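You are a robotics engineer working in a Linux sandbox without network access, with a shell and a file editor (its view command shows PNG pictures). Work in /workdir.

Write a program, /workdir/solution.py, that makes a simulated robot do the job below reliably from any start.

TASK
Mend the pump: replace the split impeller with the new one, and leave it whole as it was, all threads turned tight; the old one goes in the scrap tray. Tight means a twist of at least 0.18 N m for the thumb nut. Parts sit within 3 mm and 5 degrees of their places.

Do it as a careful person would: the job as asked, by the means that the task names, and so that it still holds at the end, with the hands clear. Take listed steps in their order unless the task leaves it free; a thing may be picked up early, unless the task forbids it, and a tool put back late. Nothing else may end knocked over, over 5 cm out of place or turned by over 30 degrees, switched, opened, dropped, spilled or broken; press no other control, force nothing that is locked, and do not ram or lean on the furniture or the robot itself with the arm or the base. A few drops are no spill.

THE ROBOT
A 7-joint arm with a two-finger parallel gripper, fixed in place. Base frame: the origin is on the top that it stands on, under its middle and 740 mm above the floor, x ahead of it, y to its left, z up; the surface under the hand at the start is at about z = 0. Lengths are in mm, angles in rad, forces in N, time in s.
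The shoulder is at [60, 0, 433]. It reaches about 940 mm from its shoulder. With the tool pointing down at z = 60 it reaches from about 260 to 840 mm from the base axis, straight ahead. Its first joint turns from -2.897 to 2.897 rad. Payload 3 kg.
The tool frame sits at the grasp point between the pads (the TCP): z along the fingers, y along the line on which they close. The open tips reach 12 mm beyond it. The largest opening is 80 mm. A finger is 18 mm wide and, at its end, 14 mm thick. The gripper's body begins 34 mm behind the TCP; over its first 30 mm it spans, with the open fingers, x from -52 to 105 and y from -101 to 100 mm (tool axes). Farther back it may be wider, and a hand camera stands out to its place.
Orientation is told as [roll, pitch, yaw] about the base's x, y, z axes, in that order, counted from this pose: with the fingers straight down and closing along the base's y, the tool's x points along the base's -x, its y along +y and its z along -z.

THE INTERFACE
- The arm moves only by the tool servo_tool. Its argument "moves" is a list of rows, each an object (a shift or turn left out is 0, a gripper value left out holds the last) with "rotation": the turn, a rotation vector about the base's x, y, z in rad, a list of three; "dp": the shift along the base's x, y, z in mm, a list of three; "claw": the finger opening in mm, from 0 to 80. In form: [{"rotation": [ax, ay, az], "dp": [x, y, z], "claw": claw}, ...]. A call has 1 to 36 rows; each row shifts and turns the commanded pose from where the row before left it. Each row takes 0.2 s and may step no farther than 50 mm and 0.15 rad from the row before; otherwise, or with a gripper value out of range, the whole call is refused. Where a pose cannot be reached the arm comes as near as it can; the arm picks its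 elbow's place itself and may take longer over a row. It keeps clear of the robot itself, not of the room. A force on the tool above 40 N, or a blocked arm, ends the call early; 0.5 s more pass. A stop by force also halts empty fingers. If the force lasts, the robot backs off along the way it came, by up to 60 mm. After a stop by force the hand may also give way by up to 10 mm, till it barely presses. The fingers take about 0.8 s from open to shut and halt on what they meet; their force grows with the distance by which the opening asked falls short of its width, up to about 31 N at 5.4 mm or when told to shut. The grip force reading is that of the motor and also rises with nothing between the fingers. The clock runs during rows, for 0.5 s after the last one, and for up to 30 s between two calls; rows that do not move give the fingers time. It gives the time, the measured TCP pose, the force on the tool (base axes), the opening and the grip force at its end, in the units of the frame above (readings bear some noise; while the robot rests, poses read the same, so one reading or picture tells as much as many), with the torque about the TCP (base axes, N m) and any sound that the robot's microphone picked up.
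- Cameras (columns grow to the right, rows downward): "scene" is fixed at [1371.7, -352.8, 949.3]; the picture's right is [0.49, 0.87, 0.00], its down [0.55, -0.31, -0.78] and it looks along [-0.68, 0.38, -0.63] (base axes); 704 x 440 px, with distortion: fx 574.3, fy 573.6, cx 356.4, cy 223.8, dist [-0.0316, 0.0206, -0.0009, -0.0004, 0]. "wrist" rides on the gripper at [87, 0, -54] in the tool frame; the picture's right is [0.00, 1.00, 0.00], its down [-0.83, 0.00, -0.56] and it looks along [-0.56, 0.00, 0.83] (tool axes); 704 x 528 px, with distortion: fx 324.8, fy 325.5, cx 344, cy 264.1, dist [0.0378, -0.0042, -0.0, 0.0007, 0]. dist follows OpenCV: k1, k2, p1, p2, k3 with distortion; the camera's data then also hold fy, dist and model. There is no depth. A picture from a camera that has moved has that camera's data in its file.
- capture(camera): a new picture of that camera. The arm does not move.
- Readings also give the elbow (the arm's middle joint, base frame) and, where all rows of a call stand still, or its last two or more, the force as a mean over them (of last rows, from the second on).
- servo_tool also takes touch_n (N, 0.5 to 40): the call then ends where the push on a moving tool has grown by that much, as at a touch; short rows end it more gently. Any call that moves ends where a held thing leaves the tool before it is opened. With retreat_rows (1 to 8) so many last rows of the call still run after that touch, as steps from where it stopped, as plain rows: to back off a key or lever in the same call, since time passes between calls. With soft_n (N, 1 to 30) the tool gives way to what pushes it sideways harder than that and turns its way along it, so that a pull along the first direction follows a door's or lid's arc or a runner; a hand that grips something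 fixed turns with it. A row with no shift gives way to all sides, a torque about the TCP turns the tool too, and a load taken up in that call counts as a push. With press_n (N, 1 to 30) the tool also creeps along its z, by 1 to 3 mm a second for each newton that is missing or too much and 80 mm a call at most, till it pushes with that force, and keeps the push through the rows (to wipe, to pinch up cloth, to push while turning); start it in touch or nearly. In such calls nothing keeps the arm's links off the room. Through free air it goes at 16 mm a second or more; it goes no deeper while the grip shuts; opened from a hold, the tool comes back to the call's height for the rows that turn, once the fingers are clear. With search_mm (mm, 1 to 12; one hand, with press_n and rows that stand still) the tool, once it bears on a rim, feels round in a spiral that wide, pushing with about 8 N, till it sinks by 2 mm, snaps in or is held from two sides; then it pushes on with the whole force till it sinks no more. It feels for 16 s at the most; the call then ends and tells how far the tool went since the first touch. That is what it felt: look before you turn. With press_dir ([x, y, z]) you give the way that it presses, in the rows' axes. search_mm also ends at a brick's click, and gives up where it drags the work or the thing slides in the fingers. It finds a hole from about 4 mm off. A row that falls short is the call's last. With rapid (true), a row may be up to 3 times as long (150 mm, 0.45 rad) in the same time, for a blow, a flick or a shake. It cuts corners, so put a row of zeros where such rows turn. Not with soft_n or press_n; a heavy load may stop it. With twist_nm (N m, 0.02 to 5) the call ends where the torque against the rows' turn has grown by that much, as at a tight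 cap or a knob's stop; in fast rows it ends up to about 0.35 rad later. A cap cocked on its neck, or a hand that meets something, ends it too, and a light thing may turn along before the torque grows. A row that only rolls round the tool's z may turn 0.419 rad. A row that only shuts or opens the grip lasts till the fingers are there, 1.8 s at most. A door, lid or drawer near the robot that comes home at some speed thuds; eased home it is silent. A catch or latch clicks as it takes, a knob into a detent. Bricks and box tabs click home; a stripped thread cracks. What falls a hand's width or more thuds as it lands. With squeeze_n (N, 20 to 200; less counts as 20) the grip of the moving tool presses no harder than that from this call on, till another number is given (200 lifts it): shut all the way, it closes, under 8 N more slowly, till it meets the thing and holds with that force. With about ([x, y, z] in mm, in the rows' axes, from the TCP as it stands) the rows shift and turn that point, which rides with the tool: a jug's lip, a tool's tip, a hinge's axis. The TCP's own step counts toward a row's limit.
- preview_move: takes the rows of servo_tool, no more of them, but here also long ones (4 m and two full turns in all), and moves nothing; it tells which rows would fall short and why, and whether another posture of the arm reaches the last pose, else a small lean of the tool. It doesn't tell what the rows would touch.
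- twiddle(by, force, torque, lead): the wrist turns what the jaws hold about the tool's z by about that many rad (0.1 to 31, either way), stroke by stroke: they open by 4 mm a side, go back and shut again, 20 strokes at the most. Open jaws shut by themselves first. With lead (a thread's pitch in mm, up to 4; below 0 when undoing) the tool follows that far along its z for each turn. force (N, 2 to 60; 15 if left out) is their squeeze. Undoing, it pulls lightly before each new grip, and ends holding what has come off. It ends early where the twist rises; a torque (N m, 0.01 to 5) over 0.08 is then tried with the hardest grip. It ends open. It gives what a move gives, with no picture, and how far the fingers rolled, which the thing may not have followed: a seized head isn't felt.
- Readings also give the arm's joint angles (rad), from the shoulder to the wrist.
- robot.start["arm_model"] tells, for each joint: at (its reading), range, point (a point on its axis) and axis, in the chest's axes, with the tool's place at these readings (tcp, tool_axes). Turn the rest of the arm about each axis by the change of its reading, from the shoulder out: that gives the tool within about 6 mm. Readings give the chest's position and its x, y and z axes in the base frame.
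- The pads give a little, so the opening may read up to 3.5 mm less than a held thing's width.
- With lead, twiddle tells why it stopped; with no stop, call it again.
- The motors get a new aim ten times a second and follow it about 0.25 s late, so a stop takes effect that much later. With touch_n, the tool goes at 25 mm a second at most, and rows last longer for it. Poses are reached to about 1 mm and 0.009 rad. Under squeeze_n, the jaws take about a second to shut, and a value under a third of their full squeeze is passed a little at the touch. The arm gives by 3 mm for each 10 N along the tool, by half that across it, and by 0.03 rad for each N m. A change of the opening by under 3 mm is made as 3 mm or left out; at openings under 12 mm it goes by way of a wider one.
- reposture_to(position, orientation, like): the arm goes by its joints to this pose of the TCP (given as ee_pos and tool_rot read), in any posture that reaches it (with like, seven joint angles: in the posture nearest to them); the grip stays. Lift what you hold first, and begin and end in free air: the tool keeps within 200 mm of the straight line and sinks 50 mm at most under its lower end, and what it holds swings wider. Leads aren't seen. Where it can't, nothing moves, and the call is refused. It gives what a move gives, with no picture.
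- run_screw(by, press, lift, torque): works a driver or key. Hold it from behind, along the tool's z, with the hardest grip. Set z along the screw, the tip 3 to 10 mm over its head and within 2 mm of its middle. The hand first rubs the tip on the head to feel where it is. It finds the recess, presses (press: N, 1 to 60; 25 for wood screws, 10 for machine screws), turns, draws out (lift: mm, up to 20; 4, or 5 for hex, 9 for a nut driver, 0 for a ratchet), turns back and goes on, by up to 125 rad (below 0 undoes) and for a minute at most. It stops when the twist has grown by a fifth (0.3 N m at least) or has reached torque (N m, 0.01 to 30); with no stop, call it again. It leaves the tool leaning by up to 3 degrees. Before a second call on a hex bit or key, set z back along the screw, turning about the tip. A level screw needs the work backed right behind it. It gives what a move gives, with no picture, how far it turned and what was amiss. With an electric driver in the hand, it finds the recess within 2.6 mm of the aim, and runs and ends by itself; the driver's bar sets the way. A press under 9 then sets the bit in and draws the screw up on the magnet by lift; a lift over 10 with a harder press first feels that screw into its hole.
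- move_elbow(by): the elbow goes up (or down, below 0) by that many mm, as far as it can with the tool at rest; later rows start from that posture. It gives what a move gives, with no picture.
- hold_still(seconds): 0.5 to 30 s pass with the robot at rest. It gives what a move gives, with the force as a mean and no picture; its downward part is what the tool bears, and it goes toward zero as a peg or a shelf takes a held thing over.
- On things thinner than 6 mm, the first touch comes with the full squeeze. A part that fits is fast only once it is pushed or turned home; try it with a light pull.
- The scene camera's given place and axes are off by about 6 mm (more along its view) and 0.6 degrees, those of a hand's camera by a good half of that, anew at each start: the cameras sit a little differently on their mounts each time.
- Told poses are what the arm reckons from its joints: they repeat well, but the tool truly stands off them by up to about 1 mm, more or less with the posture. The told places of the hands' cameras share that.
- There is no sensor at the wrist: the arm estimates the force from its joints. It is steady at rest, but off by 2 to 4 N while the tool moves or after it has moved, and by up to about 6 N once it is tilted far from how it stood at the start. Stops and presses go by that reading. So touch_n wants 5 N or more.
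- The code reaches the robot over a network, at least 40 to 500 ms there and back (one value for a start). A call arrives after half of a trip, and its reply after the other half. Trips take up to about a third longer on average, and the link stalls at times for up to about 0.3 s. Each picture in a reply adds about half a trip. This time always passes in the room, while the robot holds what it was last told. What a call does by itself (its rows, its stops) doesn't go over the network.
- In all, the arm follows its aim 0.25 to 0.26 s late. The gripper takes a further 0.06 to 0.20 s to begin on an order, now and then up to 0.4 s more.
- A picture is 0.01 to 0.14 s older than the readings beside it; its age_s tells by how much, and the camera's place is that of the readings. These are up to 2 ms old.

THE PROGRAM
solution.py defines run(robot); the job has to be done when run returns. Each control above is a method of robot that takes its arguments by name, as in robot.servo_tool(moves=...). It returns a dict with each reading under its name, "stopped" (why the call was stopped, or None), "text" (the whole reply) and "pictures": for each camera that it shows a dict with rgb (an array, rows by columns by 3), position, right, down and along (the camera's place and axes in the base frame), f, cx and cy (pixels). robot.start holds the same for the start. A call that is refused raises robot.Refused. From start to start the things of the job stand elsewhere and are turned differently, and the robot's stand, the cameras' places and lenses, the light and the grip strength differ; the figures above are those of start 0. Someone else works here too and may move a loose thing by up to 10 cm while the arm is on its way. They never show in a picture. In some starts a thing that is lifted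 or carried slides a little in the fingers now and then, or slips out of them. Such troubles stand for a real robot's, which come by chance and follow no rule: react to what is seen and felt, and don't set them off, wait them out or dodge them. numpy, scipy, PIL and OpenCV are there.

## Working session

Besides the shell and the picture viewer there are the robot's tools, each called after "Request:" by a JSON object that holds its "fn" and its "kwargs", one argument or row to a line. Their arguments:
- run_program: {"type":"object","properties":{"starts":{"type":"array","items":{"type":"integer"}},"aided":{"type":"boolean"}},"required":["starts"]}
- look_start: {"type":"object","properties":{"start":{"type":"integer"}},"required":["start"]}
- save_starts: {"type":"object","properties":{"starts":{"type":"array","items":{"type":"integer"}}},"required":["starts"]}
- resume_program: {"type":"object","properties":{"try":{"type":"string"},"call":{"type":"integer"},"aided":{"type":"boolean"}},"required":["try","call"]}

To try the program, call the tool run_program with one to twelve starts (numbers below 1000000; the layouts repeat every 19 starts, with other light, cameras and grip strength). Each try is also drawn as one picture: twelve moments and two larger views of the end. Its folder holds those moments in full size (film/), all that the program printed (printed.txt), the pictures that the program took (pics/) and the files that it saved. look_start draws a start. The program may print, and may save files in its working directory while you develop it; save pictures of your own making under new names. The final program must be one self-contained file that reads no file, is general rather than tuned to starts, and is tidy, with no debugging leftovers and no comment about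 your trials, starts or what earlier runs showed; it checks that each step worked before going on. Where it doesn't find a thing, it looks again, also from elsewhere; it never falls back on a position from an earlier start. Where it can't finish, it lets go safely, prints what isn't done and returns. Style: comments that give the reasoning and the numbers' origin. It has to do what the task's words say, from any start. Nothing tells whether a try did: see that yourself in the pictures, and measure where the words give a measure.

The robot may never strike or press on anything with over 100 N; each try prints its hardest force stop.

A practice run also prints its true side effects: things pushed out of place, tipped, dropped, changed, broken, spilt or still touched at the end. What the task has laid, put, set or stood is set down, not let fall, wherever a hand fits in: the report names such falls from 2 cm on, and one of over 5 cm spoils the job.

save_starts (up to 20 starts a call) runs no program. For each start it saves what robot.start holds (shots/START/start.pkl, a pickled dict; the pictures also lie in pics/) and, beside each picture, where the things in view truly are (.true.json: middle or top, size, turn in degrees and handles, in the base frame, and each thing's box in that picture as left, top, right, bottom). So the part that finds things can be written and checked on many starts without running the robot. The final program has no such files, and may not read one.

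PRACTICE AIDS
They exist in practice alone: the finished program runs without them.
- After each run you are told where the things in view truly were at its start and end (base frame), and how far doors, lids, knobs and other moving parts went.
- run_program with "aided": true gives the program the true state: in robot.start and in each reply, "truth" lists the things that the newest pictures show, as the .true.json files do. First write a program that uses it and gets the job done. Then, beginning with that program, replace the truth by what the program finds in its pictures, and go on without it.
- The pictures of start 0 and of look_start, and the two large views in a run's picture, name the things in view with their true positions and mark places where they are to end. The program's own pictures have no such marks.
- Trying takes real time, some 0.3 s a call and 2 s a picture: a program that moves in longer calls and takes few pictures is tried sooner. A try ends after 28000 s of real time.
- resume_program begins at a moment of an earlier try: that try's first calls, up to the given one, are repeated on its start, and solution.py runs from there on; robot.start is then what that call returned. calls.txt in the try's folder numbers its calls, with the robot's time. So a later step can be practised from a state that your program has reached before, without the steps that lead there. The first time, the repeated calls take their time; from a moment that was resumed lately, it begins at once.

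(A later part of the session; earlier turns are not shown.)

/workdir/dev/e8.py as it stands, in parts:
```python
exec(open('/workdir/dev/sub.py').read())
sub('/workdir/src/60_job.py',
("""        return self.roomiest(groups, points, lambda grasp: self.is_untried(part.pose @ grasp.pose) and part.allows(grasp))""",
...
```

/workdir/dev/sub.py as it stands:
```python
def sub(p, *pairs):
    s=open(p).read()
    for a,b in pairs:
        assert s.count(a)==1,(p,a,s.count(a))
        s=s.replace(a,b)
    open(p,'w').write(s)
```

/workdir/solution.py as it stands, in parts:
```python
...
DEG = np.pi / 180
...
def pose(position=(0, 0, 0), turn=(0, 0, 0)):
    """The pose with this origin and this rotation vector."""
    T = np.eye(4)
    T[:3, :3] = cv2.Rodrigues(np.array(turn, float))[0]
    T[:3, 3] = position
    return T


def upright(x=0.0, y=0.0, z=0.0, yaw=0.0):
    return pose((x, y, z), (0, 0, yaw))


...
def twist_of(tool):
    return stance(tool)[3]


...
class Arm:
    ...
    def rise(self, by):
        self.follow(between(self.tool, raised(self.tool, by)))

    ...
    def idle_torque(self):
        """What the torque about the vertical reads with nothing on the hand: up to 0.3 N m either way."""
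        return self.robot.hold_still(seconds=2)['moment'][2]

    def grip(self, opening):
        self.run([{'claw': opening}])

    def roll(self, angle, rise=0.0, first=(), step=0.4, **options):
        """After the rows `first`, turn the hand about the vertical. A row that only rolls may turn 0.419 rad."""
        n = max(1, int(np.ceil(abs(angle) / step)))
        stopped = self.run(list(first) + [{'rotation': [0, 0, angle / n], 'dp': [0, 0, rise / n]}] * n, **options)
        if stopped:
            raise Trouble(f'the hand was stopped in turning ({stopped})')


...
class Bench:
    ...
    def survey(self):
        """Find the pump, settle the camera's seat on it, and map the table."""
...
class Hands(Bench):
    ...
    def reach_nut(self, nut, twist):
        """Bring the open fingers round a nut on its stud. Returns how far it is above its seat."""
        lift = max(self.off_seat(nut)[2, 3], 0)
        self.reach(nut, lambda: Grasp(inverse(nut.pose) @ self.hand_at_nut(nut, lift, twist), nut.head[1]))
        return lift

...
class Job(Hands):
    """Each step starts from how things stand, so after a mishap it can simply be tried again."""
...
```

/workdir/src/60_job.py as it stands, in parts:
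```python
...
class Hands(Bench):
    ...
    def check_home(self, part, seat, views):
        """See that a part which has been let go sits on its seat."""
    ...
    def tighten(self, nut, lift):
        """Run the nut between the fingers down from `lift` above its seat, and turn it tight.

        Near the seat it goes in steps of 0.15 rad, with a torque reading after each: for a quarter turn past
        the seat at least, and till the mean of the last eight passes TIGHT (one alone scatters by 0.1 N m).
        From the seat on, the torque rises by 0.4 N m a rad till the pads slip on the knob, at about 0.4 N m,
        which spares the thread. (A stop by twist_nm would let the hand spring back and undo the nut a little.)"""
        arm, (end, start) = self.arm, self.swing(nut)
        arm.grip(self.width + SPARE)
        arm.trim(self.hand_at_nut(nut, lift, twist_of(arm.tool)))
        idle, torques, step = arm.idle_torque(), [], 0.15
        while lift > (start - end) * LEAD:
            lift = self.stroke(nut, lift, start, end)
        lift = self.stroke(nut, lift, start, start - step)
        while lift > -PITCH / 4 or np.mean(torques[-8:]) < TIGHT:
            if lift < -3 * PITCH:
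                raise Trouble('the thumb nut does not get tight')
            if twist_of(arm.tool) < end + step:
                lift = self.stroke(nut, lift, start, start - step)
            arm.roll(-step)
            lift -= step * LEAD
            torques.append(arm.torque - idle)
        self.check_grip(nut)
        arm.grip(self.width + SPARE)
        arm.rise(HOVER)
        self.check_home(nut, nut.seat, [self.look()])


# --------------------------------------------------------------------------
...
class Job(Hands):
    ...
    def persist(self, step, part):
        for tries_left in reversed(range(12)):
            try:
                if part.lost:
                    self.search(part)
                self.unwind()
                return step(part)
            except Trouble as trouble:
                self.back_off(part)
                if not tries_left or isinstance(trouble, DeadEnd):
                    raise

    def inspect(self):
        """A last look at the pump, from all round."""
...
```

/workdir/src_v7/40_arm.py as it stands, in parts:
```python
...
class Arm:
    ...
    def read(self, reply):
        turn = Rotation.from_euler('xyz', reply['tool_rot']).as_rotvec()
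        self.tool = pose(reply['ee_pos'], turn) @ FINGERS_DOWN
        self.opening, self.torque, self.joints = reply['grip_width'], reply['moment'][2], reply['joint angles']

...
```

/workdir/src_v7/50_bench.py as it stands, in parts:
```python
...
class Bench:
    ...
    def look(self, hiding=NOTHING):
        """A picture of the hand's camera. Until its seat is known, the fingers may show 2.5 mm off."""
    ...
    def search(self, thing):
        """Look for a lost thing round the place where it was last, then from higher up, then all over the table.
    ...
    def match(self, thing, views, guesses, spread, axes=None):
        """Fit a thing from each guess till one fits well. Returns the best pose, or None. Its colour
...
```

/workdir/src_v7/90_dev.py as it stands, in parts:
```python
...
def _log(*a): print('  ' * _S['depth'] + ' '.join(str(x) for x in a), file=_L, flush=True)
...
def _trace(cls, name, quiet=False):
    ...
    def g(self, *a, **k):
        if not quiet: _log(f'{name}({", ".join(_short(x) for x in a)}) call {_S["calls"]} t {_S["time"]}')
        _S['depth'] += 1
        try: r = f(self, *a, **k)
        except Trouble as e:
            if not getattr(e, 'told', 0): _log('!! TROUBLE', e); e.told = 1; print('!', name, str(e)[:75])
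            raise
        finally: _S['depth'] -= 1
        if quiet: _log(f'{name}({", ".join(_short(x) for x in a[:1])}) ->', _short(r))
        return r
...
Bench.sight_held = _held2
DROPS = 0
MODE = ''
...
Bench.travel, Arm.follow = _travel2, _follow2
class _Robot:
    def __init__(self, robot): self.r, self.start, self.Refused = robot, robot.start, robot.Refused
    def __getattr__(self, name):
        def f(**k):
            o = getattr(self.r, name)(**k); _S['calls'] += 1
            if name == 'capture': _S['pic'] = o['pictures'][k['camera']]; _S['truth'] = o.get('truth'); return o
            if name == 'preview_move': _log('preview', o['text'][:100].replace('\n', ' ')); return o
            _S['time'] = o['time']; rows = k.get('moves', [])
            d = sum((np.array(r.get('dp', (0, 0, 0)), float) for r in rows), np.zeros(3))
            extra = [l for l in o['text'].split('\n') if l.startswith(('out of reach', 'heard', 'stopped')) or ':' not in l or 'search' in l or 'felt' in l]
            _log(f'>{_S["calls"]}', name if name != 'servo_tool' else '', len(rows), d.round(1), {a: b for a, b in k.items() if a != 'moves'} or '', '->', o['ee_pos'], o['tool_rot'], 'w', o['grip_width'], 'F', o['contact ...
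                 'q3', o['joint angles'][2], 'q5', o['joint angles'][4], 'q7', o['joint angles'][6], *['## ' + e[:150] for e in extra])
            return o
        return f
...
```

```bash
cd /workdir; ls runs/044_start1034; sed -n 1,6p runs/044_start1034/calls.txt | cut -c1-250; tail -30 runs/044_start1034/calls.txt | cut -c1-250; cat dev/torq2.py
```

```text
calls.txt
film
film.png
pics
printed.txt
solution.py
1 4.3 s servo_tool
2 4.5 s capture
3 8.8 s servo_tool
4 9.0 s capture
5 13.3 s servo_tool
6 13.5 s capture
373 795.3 s servo_tool
374 796.1 s servo_tool
375 797.0 s servo_tool
376 797.8 s servo_tool
377 798.6 s servo_tool
378 799.5 s servo_tool
379 800.3 s servo_tool
380 801.1 s servo_tool
381 802.0 s servo_tool
382 802.8 s servo_tool
383 805.5 s servo_tool
384 807.1 s servo_tool
385 808.1 s servo_tool
386 809.7 s servo_tool
387 810.5 s servo_tool
388 811.3 s servo_tool
389 812.2 s servo_tool
390 813.0 s servo_tool
391 814.5 s servo_tool
392 815.9 s servo_tool
393 816.1 s capture
394 821.7 s servo_tool
395 821.8 s capture
396 826.3 s servo_tool
397 826.5 s capture
398 831.0 s servo_tool
399 831.1 s capture
400 835.7 s servo_tool
401 835.8 s capture
402 840.1 s servo_tool
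import re,sys,glob,cv2
import numpy as np
fs=sorted(f for p in sys.argv[1:] for f in glob.glob(f'/workdir/runs/{p}*/log.txt'))
tiles=[]; ALL=[]
for f in fs:
    on=False
    for l in open(f):
        if re.match(r' *tighten\(', l): on=True; T=[]; idle=None; S=[]
        if on:
            m=re.search(r' Mz (-?[\d.]+)', l)
            if m and 'hold_still' in l: idle=float(m.group(1))
            elif m and idle is not None and ' w 2' in l:
                if re.match(r' *>\d+  1 ', l): T.append(float(m.group(1))-idle)
                else: S.append((len(T), float(m.group(1))-idle))
            if 'check_home' in l:
                on=False; im=np.full((190,220,3),255,np.uint8); xy=lambda a,b:(int(10+a*6),int(145-b*190))
                cv2.line(im,xy(0,0),xy(34,0),(0,0,0)); cv2.line(im,xy(0,.18),xy(34,.18),(0,160,0))
                cv2.polylines(im,[np.array([xy(a,b) for a,b in enumerate(T)])],False,(200,0,0))
                for a,b in S: cv2.circle(im,xy(a-.5,b),2,(0,0,255),-1)
                cv2.putText(im,f.split('/')[-2][9:]+f' idle {idle}',(3,12),0,.4,(0,0,0)); cv2.rectangle(im,(0,0),(219,189),(128,)*3); tiles.append(im); ALL.append(T[:26])
tiles=tiles[:24]; tiles+=[tiles[0]*0]*(-len(tiles)%6)
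cv2.imwrite('/workdir/dev/m.png',np.vstack([np.hstack(tiles[k:k+6]) for k in range(0,len(tiles),6)]))
A=np.array([a for a in ALL if len(a)==26]); np.set_printoptions(precision=2,suppress=True,linewidth=200); print(A.mean(0)); print(A.std(0)); print(np.sort(A[:,-8:].mean(1)-A[:,:8].mean(1)))
```

View /workdir/runs/044_start1034/film.png

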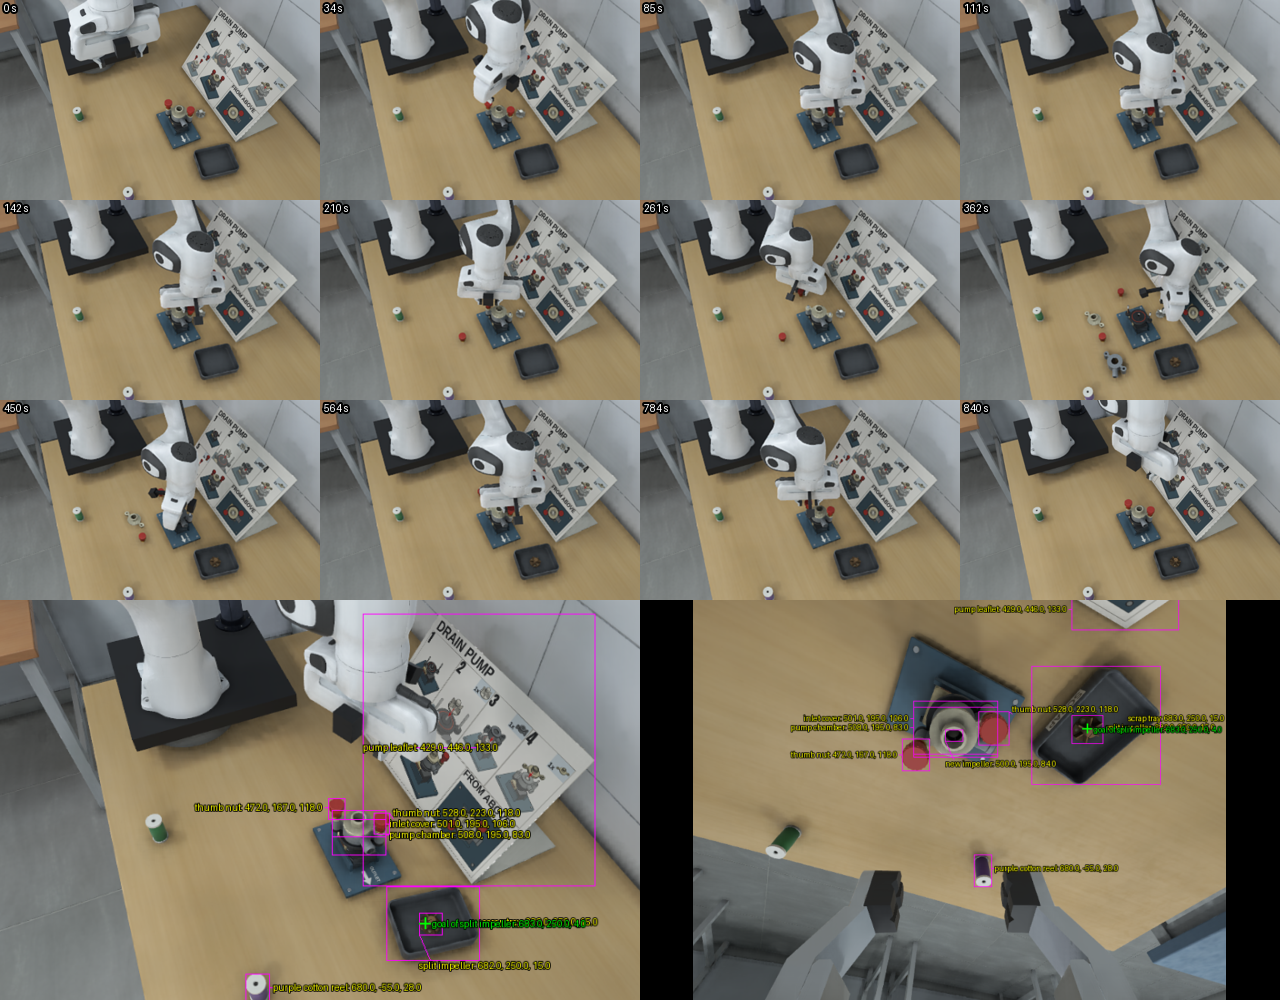

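```bash
cd /workdir && cp solution.py final_v7.py && cat $(ls src/[1-8]*.py) > solution.py && cat >> solution.py <<'E'

def run(robot):
    job = Job(robot)
    robot.start['pictures'] = {c: robot.capture(camera=c)['pictures'][c] for c in ('scene', 'wrist')}
    job.new.pose, job.new.lost = upright(0, 0, -100), False
    job.survey(); arm = job.arm
    def yaw(nut):
        T = [t for t in robot.capture(camera='wrist')['truth'] if t['name'] == 'thumb nut']
        return min(T, key=lambda t: np.linalg.norm(np.array(t['centre'][:2]) - nut.pose[:2, 3]))['yaw']
    for nut, way in zip(job.nuts, (-1, -1)):
        job.reach_nut(nut, 0.8); idle = arm.idle_torque(); y0 = yaw(nut); arm.grip(0); out = [f'idle {idle} gripped {arm.idle_torque()} yaw {y0}']
        t0 = twist_of(arm.tool)
        for k in range(10):
            arm.roll(way * 0.03); out.append(f'{(twist_of(arm.tool) - t0) / DEG:.1f}deg {arm.idle_torque() - idle:.2f}Nm {yaw(nut) - y0:+.0f}')
        for k in range(14):
            arm.roll(-way * 0.03); out.append(f'{(twist_of(arm.tool) - t0) / DEG:.1f}deg {arm.idle_torque() - idle:.2f}Nm {yaw(nut) - y0:+.0f}')
        print(' | '.join(out)); arm.grip(43); arm.rise(45)
E
```

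```text
(no output)
```

Request:
{"fn": "resume_program", "kwargs": {
  "try": "044_start1034",
  "call": 402,
  "aided": true
}}

```text
start 1034: the program ran to its end; ended at 1109 s after 191 calls; force stops 0; side effects: none; picture: runs/045_start1034/film.png
truly, at the start (base frame, mm): new impeller middle [482.0, 300.0, 11.0], turned 132.0 degrees; pump chamber middle [507.0, 195.0, 83.0], turned 0.0 degrees; inlet cover middle [500.0, 195.0, 106.0], turned 0.0 degrees; thumb nut middle [528.0, 223.0, 118.0], turned 0.0 degrees; thumb nut middle [472.0, 167.0, 118.0], turned 0.0 degrees; split impeller middle [500.0, 195.0, 84.0], turned 0.0 degrees; scrap tray top [683.0, 250.0, 4.0], turned -99.0 degrees; purple cotton reel middle [680.0, -55.0, 28.0], turned -1.0 degrees; green cotton reel middle [320.0, -135.0, 28.0], turned -3.0 degrees
truly, at the end (base frame, mm): pump chamber middle [508.0, 195.0, 83.0], turned 0.0 degrees; inlet cover middle [501.0, 195.0, 106.0], turned 0.0 degrees; thumb nut middle [528.0, 223.0, 118.0], turned -105.0 degrees; thumb nut middle [472.0, 167.0, 118.0], turned -144.0 degrees; split impeller middle [682.0, 250.0, 15.0], turned 0.0 degrees; scrap tray top [683.0, 250.0, 4.0], turned -99.0 degrees; scrap tray middle [683.0, 250.0, 15.0], turned -99.0 degrees; pump leaflet middle [429.0, 446.0, 133.0], turned 2.0 degrees; purple cotton reel middle [680.0, -55.0, 28.0], turned -1.0 degrees; green cotton reel middle [320.0, -135.0, 28.0], turned -3.0 degrees
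idle -0.04 gripped -0.13 yaw -109.0 | -0.8deg 0.02Nm +0 | -2.6deg -0.03Nm +0 | -4.2deg -0.01Nm +0 | -6.1deg -0.19Nm +0 | -8.0deg -0.25Nm +0 | -9.7deg -0.21Nm -1 | -11.0deg 0.09Nm -1 | -13.1deg 0.16Nm -1 | -14.4deg -0.14Nm -1 | -16.1deg -0.03Nm -1 | -15.6deg -0.12Nm -1 | -14.1deg 0.11Nm -1 | -12.6deg -0.17Nm -1 | -11.2deg -0.05Nm +0 | -9.1deg -0.29Nm +0 | -7.6deg -0.31Nm +1 | -5.9deg -0.26Nm +1 | -4.3deg -0.07Nm +2 | -2.2deg -0.24Nm +2 | -0.7deg -0.16Nm +3 | 1.0deg -0.02Nm +3 | 2.7deg -0.14Nm +3 | 4.6deg -0.15Nm +4 | 6.3deg -0.04Nm +4
idle -0.18 gripped -0.06 yaw -162.0 | -1.2deg 0.16Nm +0 | -2.9deg 0.17Nm +0 | -4.6deg 0.17Nm +0 | -6.3deg 0.27Nm -1 | -8.0deg 0.26Nm -1 | -9.9deg -0.07Nm -1 | -11.8deg 0.11Nm -1 | -13.4deg 0.20Nm -1 | -15.0deg -0.07Nm -1 | -16.5deg 0.28Nm -1 | -16.5deg -0.10Nm -1 | -15.0deg 0.03Nm +0 | -13.3deg 0.13Nm +1 | -11.5deg 0.21Nm +2 | -9.7deg 0.02Nm +3 | -8.0deg -0.07Nm +5 | -5.9deg -0.01Nm +6 | -4.4deg 0.18Nm +8 | -2.3deg -0.08Nm +10 | -0.9deg -0.04Nm +11 | 1.1deg 0.09Nm +13 | 2.5deg -0.13Nm +14 | 4.2deg -0.09Nm +16 | 6.1deg -0.08Nm +18
```

```bash
cd /workdir && cp final_v7.py solution.py; ls dev | tr '\n' ' '; echo; ls runs | sed 's/_start.*//' | uniq -c | tr '\n' ' '; cat dev/torq.py | head -30; python3 dev/torq2.py 040; ls *.md notes* 2>/dev/null
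```

```text
a1.py a2.py a3.py a4.py a5.py a6.py a7.py a8.py b1.py b2.py cal.pkl cams.npy col.py collect.py dims.py e1.py e2.py e3.py e4.py e5.py e6.py e7.py e8.py lg.sh lib.py load.py m.png m2.png meas.py mkresume.py mont.py o0.txt o1.txt ov.py reg.py scene0.png scene1.png short.sh state.py stuck.pkl stuck.py stuck2.py stuck3.py stuck4.py stuck5.py stuckjobs.pkl study.py study1.txt study2.py study2.txt sub.py t1.py t10.py t11.py t12.py t13.py t14.py t174.py t2.py t3.py t4.py t5.py t6.py t7.py t8.py t9.py torq.py torq2.py tq.py tr.sh truth.py world.pkl wrist0.png wrist1.png 
      1 002       1 003       1 004       1 005       1 006       1 007       1 008       1 009       1 010       1 011       1 012       1 013       2 014       9 015       8 016       1 017       1 018      12 019       1 020       1 021       4 022       1 023      12 024       1 025      12 026      12 027      12 033      12 034       1 035       1 036      12 037       1 038       1 039      12 040      12 041       1 042       1 043      12 044       1 045 import re,sys,glob
import numpy as np
for f in sorted(glob.glob(f'/workdir/runs/{sys.argv[1]}*/log.txt')):
    out=[]; on=False
    for l in open(f):
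        if re.match(r' *tighten\(', l): on=True; T=[]; idle=None
        if on:
            m=re.search(r' Mz (-?[\d.]+)', l)
            if m and 'hold_still' in l: idle=float(m.group(1))
            elif m and idle is not None and re.match(r' *>\d+  1 \[ *-?0\. +-?0\. +-?0\. *\]', l) and ' w 2' in l: T.append(float(m.group(1))-idle)
            if 'check_home' in l: on=False; out.append(f'n={len(T)} last8 {np.mean(T[-8:]):.2f} last4 {np.mean(T[-4:]):.2f}')
    print(f.split('/')[-2], out, 'repost', open(f).read().count('reposture'))
[-0.03 -0.    0.03  0.01  0.01  0.02  0.01  0.02  0.01  0.01  0.02  0.01  0.    0.03  0.07  0.14  0.17  0.23  0.31  0.35  0.4   0.31  0.34  0.35  0.29  0.35]
[0.08 0.09 0.1  0.13 0.07 0.09 0.09 0.13 0.1  0.1  0.09 0.1  0.1  0.1  0.1  0.13 0.09 0.13 0.15 0.13 0.15 0.12 0.11 0.13 0.16 0.13]
[0.24 0.25 0.25 0.28 0.28 0.28 0.28 0.3  0.3  0.31 0.32 0.32 0.34 0.34 0.35 0.35 0.35 0.36 0.37 0.37 0.39 0.39 0.39 0.42]
```

View /workdir/dev/m.png

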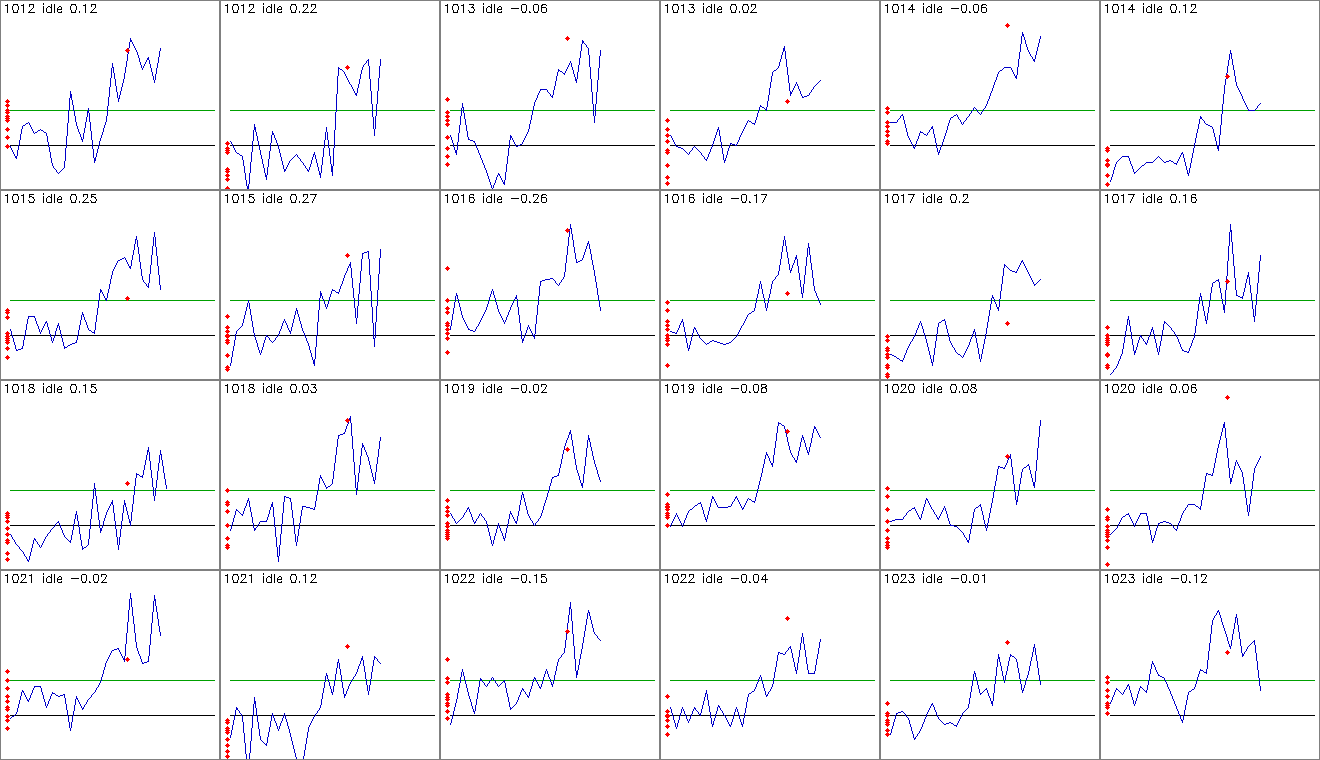

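```bash
cd /workdir && cat > dev/e9.py <<'E'
exec(open('/workdir/dev/sub.py').read())
sub('/workdir/src/60_job.py',
("""        self.check_home(nut, nut.seat, [self.look()])
""", """        self.check_home(nut, nut.seat, [self.look()])
        print(f'A thumb nut is tight, at {np.mean(torques[-8:]):.2f} N m.')
"""),
("""                if not tries_left or isinstance(trouble, DeadEnd):
                    raise
""", """                if not tries_left or isinstance(trouble, DeadEnd):
                    raise
                print(f'Trying again, because {trouble}.')
"""))
sub('/workdir/src/90_dev.py', ("DROPS = 0", "DROPS = 1"), ("; print('!', name, str(e)[:75])", ""), ("class _Robot:", """_roll = Arm.roll
def _roll2(self, angle, *a, **k):
    _roll(self, angle, *a, **k)
    if abs(angle + 0.15) < 1e-6 and self.robot.start.get('truth'):
        T = [t for t in self.robot.capture(camera='wrist')['truth'] if t['name'] == 'thumb nut']
        _log('YAW', min(T, key=lambda t: np.linalg.norm(np.array(t['centre'][:2]) - self.tool[:2, 3]))['yaw'], 'Mz', self.torque)
Arm.roll = _roll2
class _Robot:"""))
E
python3 dev/e9.py && ./build.sh
```

```text
1897 solution.py
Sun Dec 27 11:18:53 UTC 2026
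```

Request:
{"fn": "run_program", "kwargs": {
  "starts": [224,225,226,227,228,229,230,231,232,233,234,235],
  "aided": true
}}

```text
start 224: the program ran to its end; ended at 952 s after 437 calls; force stops 0; side effects: none; picture: runs/046_start224/film.png
truly, at the start (base frame, mm): new impeller middle [493.0, 154.0, 11.0], turned 120.0 degrees; pump chamber middle [357.0, 145.0, 83.0], turned 0.0 degrees; inlet cover middle [350.0, 145.0, 106.0], turned 0.0 degrees; thumb nut middle [378.0, 173.0, 118.0], turned 0.0 degrees; thumb nut middle [322.0, 117.0, 118.0], turned 0.0 degrees; scrap tray top [489.0, 12.0, 4.0], turned 146.0 degrees; scrap tray middle [489.0, 12.0, 15.0], turned 146.0 degrees; purple cotton reel middle [530.0, -105.0, 28.0], turned -1.0 degrees; green cotton reel middle [170.0, -185.0, 28.0], turned -3.0 degrees; pump leaflet middle [427.0, 392.0, 133.0], turned -12.0 degrees
truly, at the end (base frame, mm): new impeller middle [350.0, 144.0, 84.0], turned 180.0 degrees; pump chamber middle [356.0, 145.0, 83.0], turned 0.0 degrees; inlet cover middle [349.0, 145.0, 106.0], turned 0.0 degrees; thumb nut middle [378.0, 173.0, 118.0], turned -66.0 degrees; thumb nut middle [322.0, 117.0, 118.0], turned -119.0 degrees; split impeller middle [486.0, 13.0, 15.0], turned -61.0 degrees; scrap tray top [489.0, 12.0, 4.0], turned 146.0 degrees; pump leaflet middle [427.0, 392.0, 133.0], turned -12.0 degrees; scrap tray middle [489.0, 12.0, 15.0], turned 146.0 degrees; purple cotton reel middle [530.0, -105.0, 28.0], turned -1.0 degrees
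TEST DROP inlet cover [639.  41. 161.]
Trying again, because test drop.
A thumb nut is tight, at 0.30 N m.
A thumb nut is tight, at 0.32 N m.
The pump is mended.

start 225: the program ran to its end; ended at 831 s after 449 calls; force stops 0; side effects: none; picture: runs/046_start225/film.png
truly, at the start (base frame, mm): new impeller middle [655.0, 200.0, 11.0], turned -121.0 degrees; pump chamber middle [557.0, 95.0, 83.0], turned 0.0 degrees; inlet cover middle [550.0, 95.0, 106.0], turned 0.0 degrees; thumb nut middle [578.0, 123.0, 118.0], turned 0.0 degrees; thumb nut middle [522.0, 66.0, 118.0], turned 0.0 degrees; scrap tray top [800.0, 155.0, 4.0], turned 0.0 degrees; green cotton reel middle [370.0, -235.0, 28.0], turned -3.0 degrees; purple cotton reel middle [730.0, -155.0, 28.0], turned -1.0 degrees
truly, at the end (base frame, mm): new impeller middle [550.0, 95.0, 84.0], turned -121.0 degrees; pump chamber middle [557.0, 95.0, 83.0], turned 0.0 degrees; inlet cover middle [551.0, 95.0, 106.0], turned 0.0 degrees; thumb nut middle [578.0, 123.0, 118.0], turned -171.0 degrees; thumb nut middle [522.0, 66.0, 118.0], turned -138.0 degrees; split impeller middle [801.0, 155.0, 15.0], turned 0.0 degrees; scrap tray top [800.0, 155.0, 4.0], turned 0.0 degrees; pump leaflet middle [621.0, 400.0, 133.0], turned -2.0 degrees; scrap tray middle [800.0, 155.0, 15.0], turned 0.0 degrees; purple cotton reel middle [730.0, -155.0, 28.0], turned -1.0 degrees
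TEST DROP split impeller [712. 131. 159.]
Trying again, because test drop.
A thumb nut is tight, at 0.43 N m.
A thumb nut is tight, at 0.44 N m.
The pump is mended.

start 226: the program ran to its end; ended at 796 s after 448 calls; force stops 0; side effects: none; picture: runs/046_start226/film.png
truly, at the start (base frame, mm): new impeller middle [266.0, 586.0, 11.0], turned 76.0 degrees; pump chamber middle [155.0, 457.0, 83.0], turned 90.0 degrees; inlet cover middle [155.0, 450.0, 106.0], turned 90.0 degrees; thumb nut middle [127.0, 478.0, 118.0], turned 90.0 degrees; thumb nut middle [183.0, 422.0, 118.0], turned 90.0 degrees; scrap tray top [95.0, 700.0, 4.0], turned 90.0 degrees; pump leaflet middle [-75.0, 547.0, 133.0], turned 91.0 degrees; scrap tray middle [95.0, 700.0, 15.0], turned 90.0 degrees
truly, at the end (base frame, mm): new impeller middle [155.0, 450.0, 84.0], turned 30.0 degrees; pump chamber middle [155.0, 457.0, 83.0], turned 90.0 degrees; inlet cover middle [155.0, 451.0, 106.0], turned 90.0 degrees; thumb nut middle [127.0, 478.0, 118.0], turned -41.0 degrees; thumb nut middle [183.0, 422.0, 118.0], turned -25.0 degrees; split impeller middle [93.0, 700.0, 15.0], turned 120.0 degrees; scrap tray top [95.0, 700.0, 4.0], turned 90.0 degrees; pump leaflet middle [-75.0, 547.0, 133.0], turned 91.0 degrees; scrap tray middle [95.0, 700.0, 15.0], turned 90.0 degrees; purple cotton reel middle [405.0, 630.0, 28.0], turned 89.0 degrees
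TEST DROP new impeller [233. 546. 125.]
Trying again, because test drop.
A thumb nut is tight, at 0.33 N m.
A thumb nut is tight, at 0.47 N m.
The pump is mended.

start 227: the program ran to its end; ended at 950 s after 501 calls; force stops 0; side effects: none; picture: runs/046_start227/film.png
truly, at the start (base frame, mm): new impeller middle [642.0, 43.0, 11.0], turned 16.0 degrees; pump chamber middle [457.0, 145.0, 83.0], turned 0.0 degrees; inlet cover middle [450.0, 145.0, 106.0], turned 0.0 degrees; thumb nut middle [478.0, 173.0, 118.0], turned 0.0 degrees; thumb nut middle [422.0, 117.0, 118.0], turned 0.0 degrees; scrap tray top [610.0, 216.0, 4.0], turned -57.0 degrees; purple cotton reel middle [630.0, -105.0, 28.0], turned -1.0 degrees; green cotton reel middle [270.0, -185.0, 28.0], turned -3.0 degrees
truly, at the end (base frame, mm): new impeller middle [450.0, 145.0, 84.0], turned 60.0 degrees; pump chamber middle [457.0, 146.0, 83.0], turned 0.0 degrees; inlet cover middle [450.0, 146.0, 106.0], turned 0.0 degrees; thumb nut middle [478.0, 173.0, 118.0], turned -131.0 degrees; thumb nut middle [422.0, 117.0, 118.0], turned -158.0 degrees; split impeller middle [610.0, 217.0, 15.0], turned 19.0 degrees; scrap tray top [610.0, 216.0, 4.0], turned -57.0 degrees; scrap tray middle [610.0, 216.0, 15.0], turned -57.0 degrees; pump leaflet middle [536.0, 468.0, 133.0], turned 0.0 degrees; purple cotton reel middle [630.0, -105.0, 28.0], turned -1.0 degrees
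TEST DROP thumb nut [461.  73. 172.]
Trying again, because test drop.
A thumb nut is tight, at 0.42 N m.
Trying again, because the thumb nut does not go onto its stud.
Trying again, because the thumb nut does not go onto its stud.
A thumb nut is tight, at 0.20 N m.
The pump is mended.

start 228: the program ran to its end; ended at 924 s after 508 calls; force stops 0; side effects: none; picture: runs/046_start228/film.png
truly, at the start (base frame, mm): new impeller middle [421.0, 57.0, 11.0], turned 112.0 degrees; pump chamber middle [557.0, 145.0, 83.0], turned 0.0 degrees; inlet cover middle [550.0, 145.0, 106.0], turned 0.0 degrees; thumb nut middle [578.0, 173.0, 118.0], turned 0.0 degrees; thumb nut middle [522.0, 116.0, 118.0], turned 0.0 degrees; split impeller middle [550.0, 145.0, 84.0], turned 0.0 degrees; scrap tray top [694.0, 194.0, 4.0], turned 112.0 degrees; green cotton reel middle [370.0, -185.0, 28.0], turned -3.0 degrees
truly, at the end (base frame, mm): new impeller middle [550.0, 144.0, 84.0], turned 121.0 degrees; pump chamber middle [557.0, 144.0, 83.0], turned 0.0 degrees; inlet cover middle [550.0, 144.0, 106.0], turned 0.0 degrees; thumb nut middle [578.0, 173.0, 118.0], turned -104.0 degrees; thumb nut middle [522.0, 116.0, 118.0], turned -119.0 degrees; split impeller middle [694.0, 193.0, 15.0], turned 1.0 degrees; scrap tray top [694.0, 194.0, 4.0], turned 112.0 degrees; scrap tray middle [694.0, 194.0, 15.0], turned 112.0 degrees; pump leaflet middle [636.0, 463.0, 133.0], turned -2.0 degrees; purple cotton reel middle [730.0, -105.0, 28.0], turned -1.0 degrees
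TEST DROP thumb nut [454. 136. 172.]
Trying again, because test drop.
Trying again, because the pump chamber cannot be made out in the hand.
A thumb nut is tight, at 0.37 N m.
A thumb nut is tight, at 0.46 N m.
The pump is mended.

start 229: the program ran to its end; ended at 797 s after 427 calls; force stops 0; side effects: none; picture: runs/046_start229/film.png
truly, at the start (base frame, mm): new impeller middle [161.0, 731.0, 11.0], turned 164.0 degrees; pump chamber middle [195.0, 593.0, 83.0], turned -90.0 degrees; inlet cover middle [195.0, 600.0, 106.0], turned -90.0 degrees; thumb nut middle [223.0, 572.0, 118.0], turned -90.0 degrees; thumb nut middle [166.0, 628.0, 118.0], turned -90.0 degrees; scrap tray top [216.0, 437.0, 4.0], turned 94.0 degrees; purple cotton reel middle [-55.0, 420.0, 28.0], turned -91.0 degrees; scrap tray middle [216.0, 437.0, 15.0], turned 94.0 degrees
truly, at the end (base frame, mm): new impeller middle [195.0, 600.0, 84.0], turned 91.0 degrees; pump chamber middle [195.0, 593.0, 83.0], turned -90.0 degrees; inlet cover middle [195.0, 600.0, 106.0], turned -90.0 degrees; thumb nut middle [223.0, 572.0, 118.0], turned 115.0 degrees; thumb nut middle [166.0, 628.0, 118.0], turned 180.0 degrees; split impeller middle [218.0, 434.0, 15.0], turned -100.0 degrees; scrap tray top [216.0, 437.0, 4.0], turned 94.0 degrees; pump leaflet middle [432.0, 709.0, 133.0], turned -84.0 degrees; scrap tray middle [216.0, 437.0, 15.0], turned 94.0 degrees; purple cotton reel middle [-55.0, 420.0, 28.0], turned -91.0 degrees
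TEST DROP thumb nut [ 78. 597. 171.]
Trying again, because test drop.
A thumb nut is tight, at 0.34 N m.
A thumb nut is tight, at 0.33 N m.
The pump is mended.

start 230: the program ran to its end; ended at 1054 s after 489 calls; force stops 0; side effects: none; picture: runs/046_start230/film.png
truly, at the start (base frame, mm): new impeller middle [543.0, 120.0, 11.0], turned -51.0 degrees; pump chamber middle [457.0, 245.0, 83.0], turned 0.0 degrees; inlet cover middle [450.0, 245.0, 106.0], turned 0.0 degrees; thumb nut middle [478.0, 273.0, 118.0], turned 0.0 degrees; thumb nut middle [422.0, 217.0, 118.0], turned 0.0 degrees; split impeller middle [450.0, 245.0, 84.0], turned 0.0 degrees; scrap tray top [703.0, 223.0, 4.0], turned 164.0 degrees; purple cotton reel middle [630.0, -5.0, 28.0], turned -1.0 degrees; green cotton reel middle [270.0, -85.0, 28.0], turned -3.0 degrees; scrap tray middle [703.0, 223.0, 15.0], turned 164.0 degrees
truly, at the end (base frame, mm): new impeller middle [450.0, 245.0, 84.0], turned -1.0 degrees; pump chamber middle [457.0, 245.0, 83.0], turned 0.0 degrees; inlet cover middle [450.0, 245.0, 106.0], turned 0.0 degrees; thumb nut middle [478.0, 273.0, 118.0], turned 172.0 degrees; thumb nut middle [422.0, 217.0, 118.0], turned -117.0 degrees; split impeller middle [702.0, 223.0, 15.0], turned -19.0 degrees; scrap tray top [703.0, 223.0, 4.0], turned 164.0 degrees; pump leaflet middle [489.0, 534.0, 133.0], turned 6.0 degrees; scrap tray middle [703.0, 223.0, 15.0], turned 164.0 degrees; purple cotton reel middle [630.0, -5.0, 28.0], turned -1.0 degrees
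TEST DROP thumb nut [440. 105. 172.]
Trying again, because test drop.
A thumb nut is tight, at 0.33 N m.
A thumb nut is tight, at 0.40 N m.
The pump is mended.

start 231: the program ran to its end; ended at 596 s after 217 calls; force stops 0; side effects: drain nut1 on the floor; picture: runs/046_start231/film.png
truly, at the start (base frame, mm): new impeller middle [82.0, 553.0, 11.0], turned -170.0 degrees; pump chamber middle [150.0, 496.0, 83.0], turned 45.0 degrees; inlet cover middle [145.0, 491.0, 106.0], turned 45.0 degrees; thumb nut middle [145.0, 531.0, 118.0], turned 45.0 degrees; thumb nut middle [145.0, 451.0, 118.0], turned 45.0 degrees; scrap tray top [221.0, 657.0, 4.0], turned 91.0 degrees; pump leaflet middle [-9.0, 741.0, 133.0], turned 53.0 degrees
truly, at the end (base frame, mm): new impeller middle [82.0, 553.0, 11.0], turned -170.0 degrees; pump chamber middle [150.0, 497.0, 83.0], turned 46.0 degrees; inlet cover middle [145.0, 492.0, 107.0], turned 46.0 degrees; thumb nut middle [245.0, 396.0, 16.0], turned -137.0 degrees; split impeller middle [145.0, 491.0, 84.0], turned 45.0 degrees; scrap tray top [221.0, 657.0, 4.0], turned 91.0 degrees; scrap tray middle [221.0, 657.0, 15.0], turned 91.0 degrees; pump leaflet middle [-9.0, 741.0, 133.0], turned 53.0 degrees; purple cotton reel middle [449.0, 442.0, 28.0], turned 44.0 degrees; green cotton reel middle [251.0, 131.0, 28.0], turned 42.0 degrees
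TEST DROP thumb nut [129. 440. 172.]
Trying again, because test drop.
Stopped, because the thumb nut cannot be found. Not done: take off the thumb nut; take off the inlet cover; take off the pump chamber; put the split impeller in the tray; fit the new impeller; fit the pump chamber; fit the inlet cover; fit the thumb nut; fit the thumb nut; see that the pump is whole

start 232: the program ran to its end; ended at 865 s after 429 calls; force stops 0; side effects: none; picture: runs/046_start232/film.png
truly, at the start (base frame, mm): new impeller middle [255.0, 562.0, 11.0], turned -81.0 degrees; pump chamber middle [185.0, 461.0, 83.0], turned 45.0 degrees; inlet cover middle [180.0, 456.0, 106.0], turned 45.0 degrees; thumb nut middle [180.0, 496.0, 118.0], turned 45.0 degrees; thumb nut middle [180.0, 416.0, 118.0], turned 45.0 degrees; scrap tray top [373.0, 506.0, 4.0], turned 91.0 degrees; purple cotton reel middle [484.0, 407.0, 28.0], turned 44.0 degrees; scrap tray middle [373.0, 506.0, 15.0], turned 91.0 degrees; green cotton reel middle [286.0, 95.0, 28.0], turned 42.0 degrees
truly, at the end (base frame, mm): new impeller middle [180.0, 456.0, 84.0], turned -76.0 degrees; pump chamber middle [185.0, 462.0, 83.0], turned 45.0 degrees; inlet cover middle [180.0, 456.0, 106.0], turned 45.0 degrees; thumb nut middle [180.0, 496.0, 118.0], turned -77.0 degrees; thumb nut middle [180.0, 416.0, 118.0], turned -127.0 degrees; split impeller middle [373.0, 507.0, 15.0], turned 20.0 degrees; scrap tray top [373.0, 506.0, 4.0], turned 91.0 degrees; pump leaflet middle [76.0, 655.0, 133.0], turned 60.0 degrees; scrap tray middle [373.0, 506.0, 15.0], turned 91.0 degrees; purple cotton reel middle [484.0, 407.0, 28.0], turned 44.0 degrees
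TEST DROP thumb nut [280. 359. 117.]
Trying again, because test drop.
A thumb nut is tight, at 0.27 N m.
A thumb nut is tight, at 0.48 N m.
The pump is mended.

start 233: the program ran to its end; ended at 1204 s after 581 calls; force stops 0; side effects: none; picture: runs/046_start233/film.png
truly, at the start (base frame, mm): new impeller middle [456.0, 304.0, 11.0], turned -102.0 degrees; pump chamber middle [362.0, 426.0, 83.0], turned 45.0 degrees; inlet cover middle [357.0, 421.0, 106.0], turned 45.0 degrees; thumb nut middle [357.0, 461.0, 118.0], turned 45.0 degrees; thumb nut middle [357.0, 381.0, 118.0], turned 45.0 degrees; split impeller middle [357.0, 421.0, 84.0], turned 45.0 degrees; scrap tray top [619.0, 549.0, 4.0], turned -124.0 degrees; purple cotton reel middle [661.0, 371.0, 28.0], turned 44.0 degrees; green cotton reel middle [463.0, 60.0, 28.0], turned 42.0 degrees; scrap tray middle [619.0, 549.0, 15.0], turned -124.0 degrees; pump leaflet middle [139.0, 503.0, 133.0], turned 57.0 degrees
truly, at the end (base frame, mm): new impeller middle [357.0, 420.0, 84.0], turned -76.0 degrees; pump chamber middle [362.0, 426.0, 83.0], turned 45.0 degrees; inlet cover middle [357.0, 420.0, 106.0], turned 45.0 degrees; thumb nut middle [357.0, 461.0, 118.0], turned -99.0 degrees; thumb nut middle [357.0, 381.0, 118.0], turned -25.0 degrees; split impeller middle [609.0, 534.0, 15.0], turned 41.0 degrees; scrap tray top [619.0, 549.0, 4.0], turned -124.0 degrees; pump leaflet middle [139.0, 503.0, 133.0], turned 57.0 degrees; purple cotton reel middle [661.0, 371.0, 28.0], turned 44.0 degrees; scrap tray middle [619.0, 549.0, 15.0], turned -124.0 degrees
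TEST DROP thumb nut [355. 246. 135.]
Trying again, because test drop.
Trying again, because the arm did not get where it was sent (stopped in row 17: the held thing left the tool; the commanded pose is now the measured one).
Trying again, because the arm did not get where it was sent (stopped in row 13: the held thing left the tool; the commanded pose is now the measured one).
A thumb nut is tight, at 0.39 N m.
A thumb nut is tight, at 0.41 N m.
The pump is mended.

start 234: the program ran to its end; ended at 1002 s after 524 calls; force stops 0; side effects: none; picture: runs/046_start234/film.png
truly, at the start (base frame, mm): new impeller middle [787.0, 40.0, 11.0], turned 151.0 degrees; pump chamber middle [557.0, 145.0, 83.0], turned 0.0 degrees; inlet cover middle [550.0, 145.0, 106.0], turned 0.0 degrees; thumb nut middle [578.0, 173.0, 118.0], turned 0.0 degrees; thumb nut middle [522.0, 116.0, 118.0], turned 0.0 degrees; scrap tray top [719.0, 212.0, 4.0], turned 110.0 degrees; green cotton reel middle [370.0, -185.0, 28.0], turned -3.0 degrees; purple cotton reel middle [730.0, -105.0, 28.0], turned -1.0 degrees
truly, at the end (base frame, mm): new impeller middle [550.0, 144.0, 84.0], turned 60.0 degrees; pump chamber middle [557.0, 146.0, 83.0], turned 0.0 degrees; inlet cover middle [551.0, 145.0, 106.0], turned -1.0 degrees; thumb nut middle [578.0, 173.0, 118.0], turned 69.0 degrees; thumb nut middle [522.0, 116.0, 118.0], turned -133.0 degrees; split impeller middle [721.0, 214.0, 15.0], turned 0.0 degrees; scrap tray top [719.0, 212.0, 4.0], turned 110.0 degrees; scrap tray middle [719.0, 212.0, 15.0], turned 110.0 degrees; pump leaflet middle [640.0, 438.0, 133.0], turned 5.0 degrees; purple cotton reel middle [730.0, -105.0, 28.0], turned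 -1.0 degrees
TEST DROP thumb nut [562.  72. 172.]
Trying again, because test drop.
A thumb nut is tight, at 0.32 N m.
A thumb nut is tight, at 0.33 N m.
The pump is mended.

start 235: the program ran to its end; ended at 791 s after 425 calls; force stops 0; side effects: none; picture: runs/046_start235/film.png
truly, at the start (base frame, mm): new impeller middle [636.0, 106.0, 11.0], turned 77.0 degrees; pump chamber middle [507.0, 245.0, 83.0], turned 0.0 degrees; inlet cover middle [500.0, 245.0, 106.0], turned 0.0 degrees; thumb nut middle [528.0, 273.0, 118.0], turned 0.0 degrees; thumb nut middle [472.0, 217.0, 118.0], turned 0.0 degrees; scrap tray top [798.0, 188.0, 4.0], turned 29.0 degrees; pump leaflet middle [458.0, 515.0, 133.0], turned 5.0 degrees
truly, at the end (base frame, mm): new impeller middle [500.0, 245.0, 84.0], turned 60.0 degrees; pump chamber middle [507.0, 244.0, 83.0], turned 0.0 degrees; inlet cover middle [500.0, 245.0, 106.0], turned 0.0 degrees; thumb nut middle [528.0, 273.0, 118.0], turned -145.0 degrees; thumb nut middle [472.0, 217.0, 118.0], turned -147.0 degrees; split impeller middle [798.0, 190.0, 15.0], turned -20.0 degrees; scrap tray top [798.0, 188.0, 4.0], turned 29.0 degrees; pump leaflet middle [458.0, 515.0, 133.0], turned 5.0 degrees; purple cotton reel middle [680.0, -5.0, 28.0], turned -1.0 degrees; scrap tray middle [798.0, 188.0, 15.0], turned 29.0 degrees
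TEST DROP thumb nut [508. 147. 171.]
Trying again, because test drop.
A thumb nut is tight, at 0.24 N m.
A thumb nut is tight, at 0.38 N m.
The pump is mended.
```

```bash
cd /workdir && cat > dev/yawq.py <<'E'
import re,sys,glob
import numpy as np
for f in sorted(glob.glob(f'/workdir/runs/{sys.argv[1]}*/log.txt')):
    Y=[]; on=False
    for l in open(f):
        if re.match(r' *tighten\(', l): on=True; Y=[]; idle=None
        if not on: continue
        if 'hold_still' in l: idle=float(re.search(r' Mz (-?[\d.]+)', l).group(1))
        m=re.match(r' *YAW (\S+) Mz (\S+)', l)
        if m: Y.append((float(m.group(1)), float(m.group(2))-idle))
        m=re.search(r'LOOK.*thumb nut.*yaw (\S+)', l)
        if m and Y:
            y=np.degrees(np.unwrap(np.radians([a for a,_ in Y]+[float(m.group(1))])))
            print(f.split('/')[-2][9:], len(Y), 'dyaw', ' '.join(f'{-d:.0f}' for d in np.diff(y)[8:]), '| Mz', ' '.join(f'{100*b:.0f}' for _,b in Y[9:])); on=False
E
python3 dev/yawq.py 046
```

```text
224 28 dyaw 8 9 9 8 9 9 8 8 9 8 7 6 6 5 2 -0 2 1 -0 -0 | Mz 17 11 11 11 -7 -3 -3 13 20 27 17 23 29 42 44 25 43 22 25
224 28 dyaw 9 8 9 9 8 9 8 9 8 8 8 7 -0 1 1 -0 -0 1 -0 -0 | Mz -10 14 10 2 9 -9 16 27 29 20 39 43 29 40 59 24 25 25 0
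225 28 dyaw 9 8 8 9 9 8 8 9 8 8 8 7 7 6 2 -0 1 1 -0 -0 | Mz 10 5 27 23 9 25 11 9 36 23 12 53 45 55 54 41 53 31 42
225 28 dyaw 8 9 8 9 9 8 9 8 9 8 8 8 3 1 -0 1 -0 -0 1 -0 | Mz 4 3 21 5 8 14 8 31 19 37 35 54 26 41 69 27 28 57 41
226 28 dyaw 9 8 9 8 9 8 9 9 8 9 8 7 -0 5 5 1 -0 2 -0 -0 | Mz 6 10 1 -6 4 -4 14 16 16 22 36 42 24 37 52 29 21 28 17
226 28 dyaw 9 8 9 8 9 9 8 9 8 9 7 7 5 7 6 -0 -0 2 -0 -0 | Mz 15 2 8 12 8 10 12 11 13 38 22 36 49 75 40 53 54 60 34
227 28 dyaw 9 8 9 8 9 8 9 9 8 9 8 8 4 2 -0 2 1 -0 1 -0 | Mz 9 6 21 14 4 7 33 33 16 12 40 35 39 41 30 52 53 36 52
227 28 dyaw 9 9 8 9 8 8 9 9 8 5 5 7 6 3 -0 -0 1 -0 1 -0 | Mz -20 -8 -6 -10 -3 -2 2 14 19 5 5 42 35 25 23 24 22 4 17
228 28 dyaw 9 8 9 9 9 8 8 9 8 9 8 4 1 4 5 1 -0 1 1 -0 | Mz 2 9 8 15 -17 7 13 11 14 -2 37 41 41 46 50 42 29 33 19
228 28 dyaw 9 8 9 8 9 8 9 8 8 4 5 7 6 5 -0 -0 2 -0 -0 -0 | Mz 31 14 11 17 21 20 20 20 29 37 43 42 53 54 38 49 57 31 54
229 28 dyaw 8 8 9 8 9 9 8 9 8 8 8 7 5 6 2 -0 2 1 -0 -0 | Mz -1 6 8 1 -8 10 9 11 11 0 33 47 55 56 16 25 36 32 23
229 28 dyaw 8 9 8 9 9 8 9 8 9 8 7 7 5 -0 -0 2 -0 -0 -0 -0 | Mz 4 0 3 5 10 13 16 -3 29 25 48 32 42 28 46 22 8 42 41
230 28 dyaw 8 9 9 8 9 8 9 9 8 9 8 8 7 3 -0 1 1 -0 1 -0 | Mz -2 -9 0 -1 -2 3 11 11 5 31 29 42 32 45 25 38 25 17 42
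230 28 dyaw 9 8 9 9 8 9 9 8 9 8 8 7 5 -0 -0 2 -0 -0 1 -0 | Mz 4 13 5 11 15 12 21 12 13 32 52 40 38 18 49 50 27 44 37
232 28 dyaw 9 9 8 9 9 8 9 8 9 8 8 9 6 1 1 4 -0 1 2 -0 | Mz -4 -4 0 -1 1 -5 1 -9 6 26 15 28 20 20 30 38 28 32 21
232 28 dyaw 9 9 8 9 8 9 8 9 8 6 5 6 6 5 -0 1 1 -0 -0 -0 | Mz 13 16 14 25 23 18 14 30 32 33 46 47 58 58 41 49 49 41 50
233 28 dyaw 9 8 9 8 9 9 8 9 8 8 9 8 7 6 6 6 3 1 -0 -0 | Mz 0 -1 -3 10 8 2 10 -6 12 -3 15 34 36 42 53 46 37 33 52
233 28 dyaw 8 9 9 8 9 8 9 8 9 9 8 8 7 6 6 -0 1 2 -0 -0 | Mz -5 10 -4 3 -7 -6 -1 1 16 9 25 48 34 52 54 39 42 42 25
234 28 dyaw 8 9 8 9 8 9 9 8 9 8 9 8 5 -0 4 4 1 -0 2 -0 | Mz 0 -4 -13 -16 -4 -7 1 -14 16 23 20 39 46 19 22 29 30 52 48
234 28 dyaw 9 8 9 9 9 8 8 9 9 8 8 8 4 1 -0 2 -0 -0 -0 -0 | Mz 2 -8 -14 -4 -5 -3 0 15 7 30 39 46 35 18 51 30 16 38 22
235 28 dyaw 9 9 9 8 9 8 9 9 8 8 9 8 5 -0 -0 4 -0 -0 2 -0 | Mz 3 -1 -9 0 -20 1 -5 -1 -1 14 18 23 34 10 20 43 17 26 36
235 28 dyaw 8 8 9 9 8 9 8 8 8 5 6 6 6 -0 -0 3 -0 -0 1 -0 | Mz 1 5 11 6 1 6 25 24 6 27 37 52 42 29 33 41 25 38 47
```

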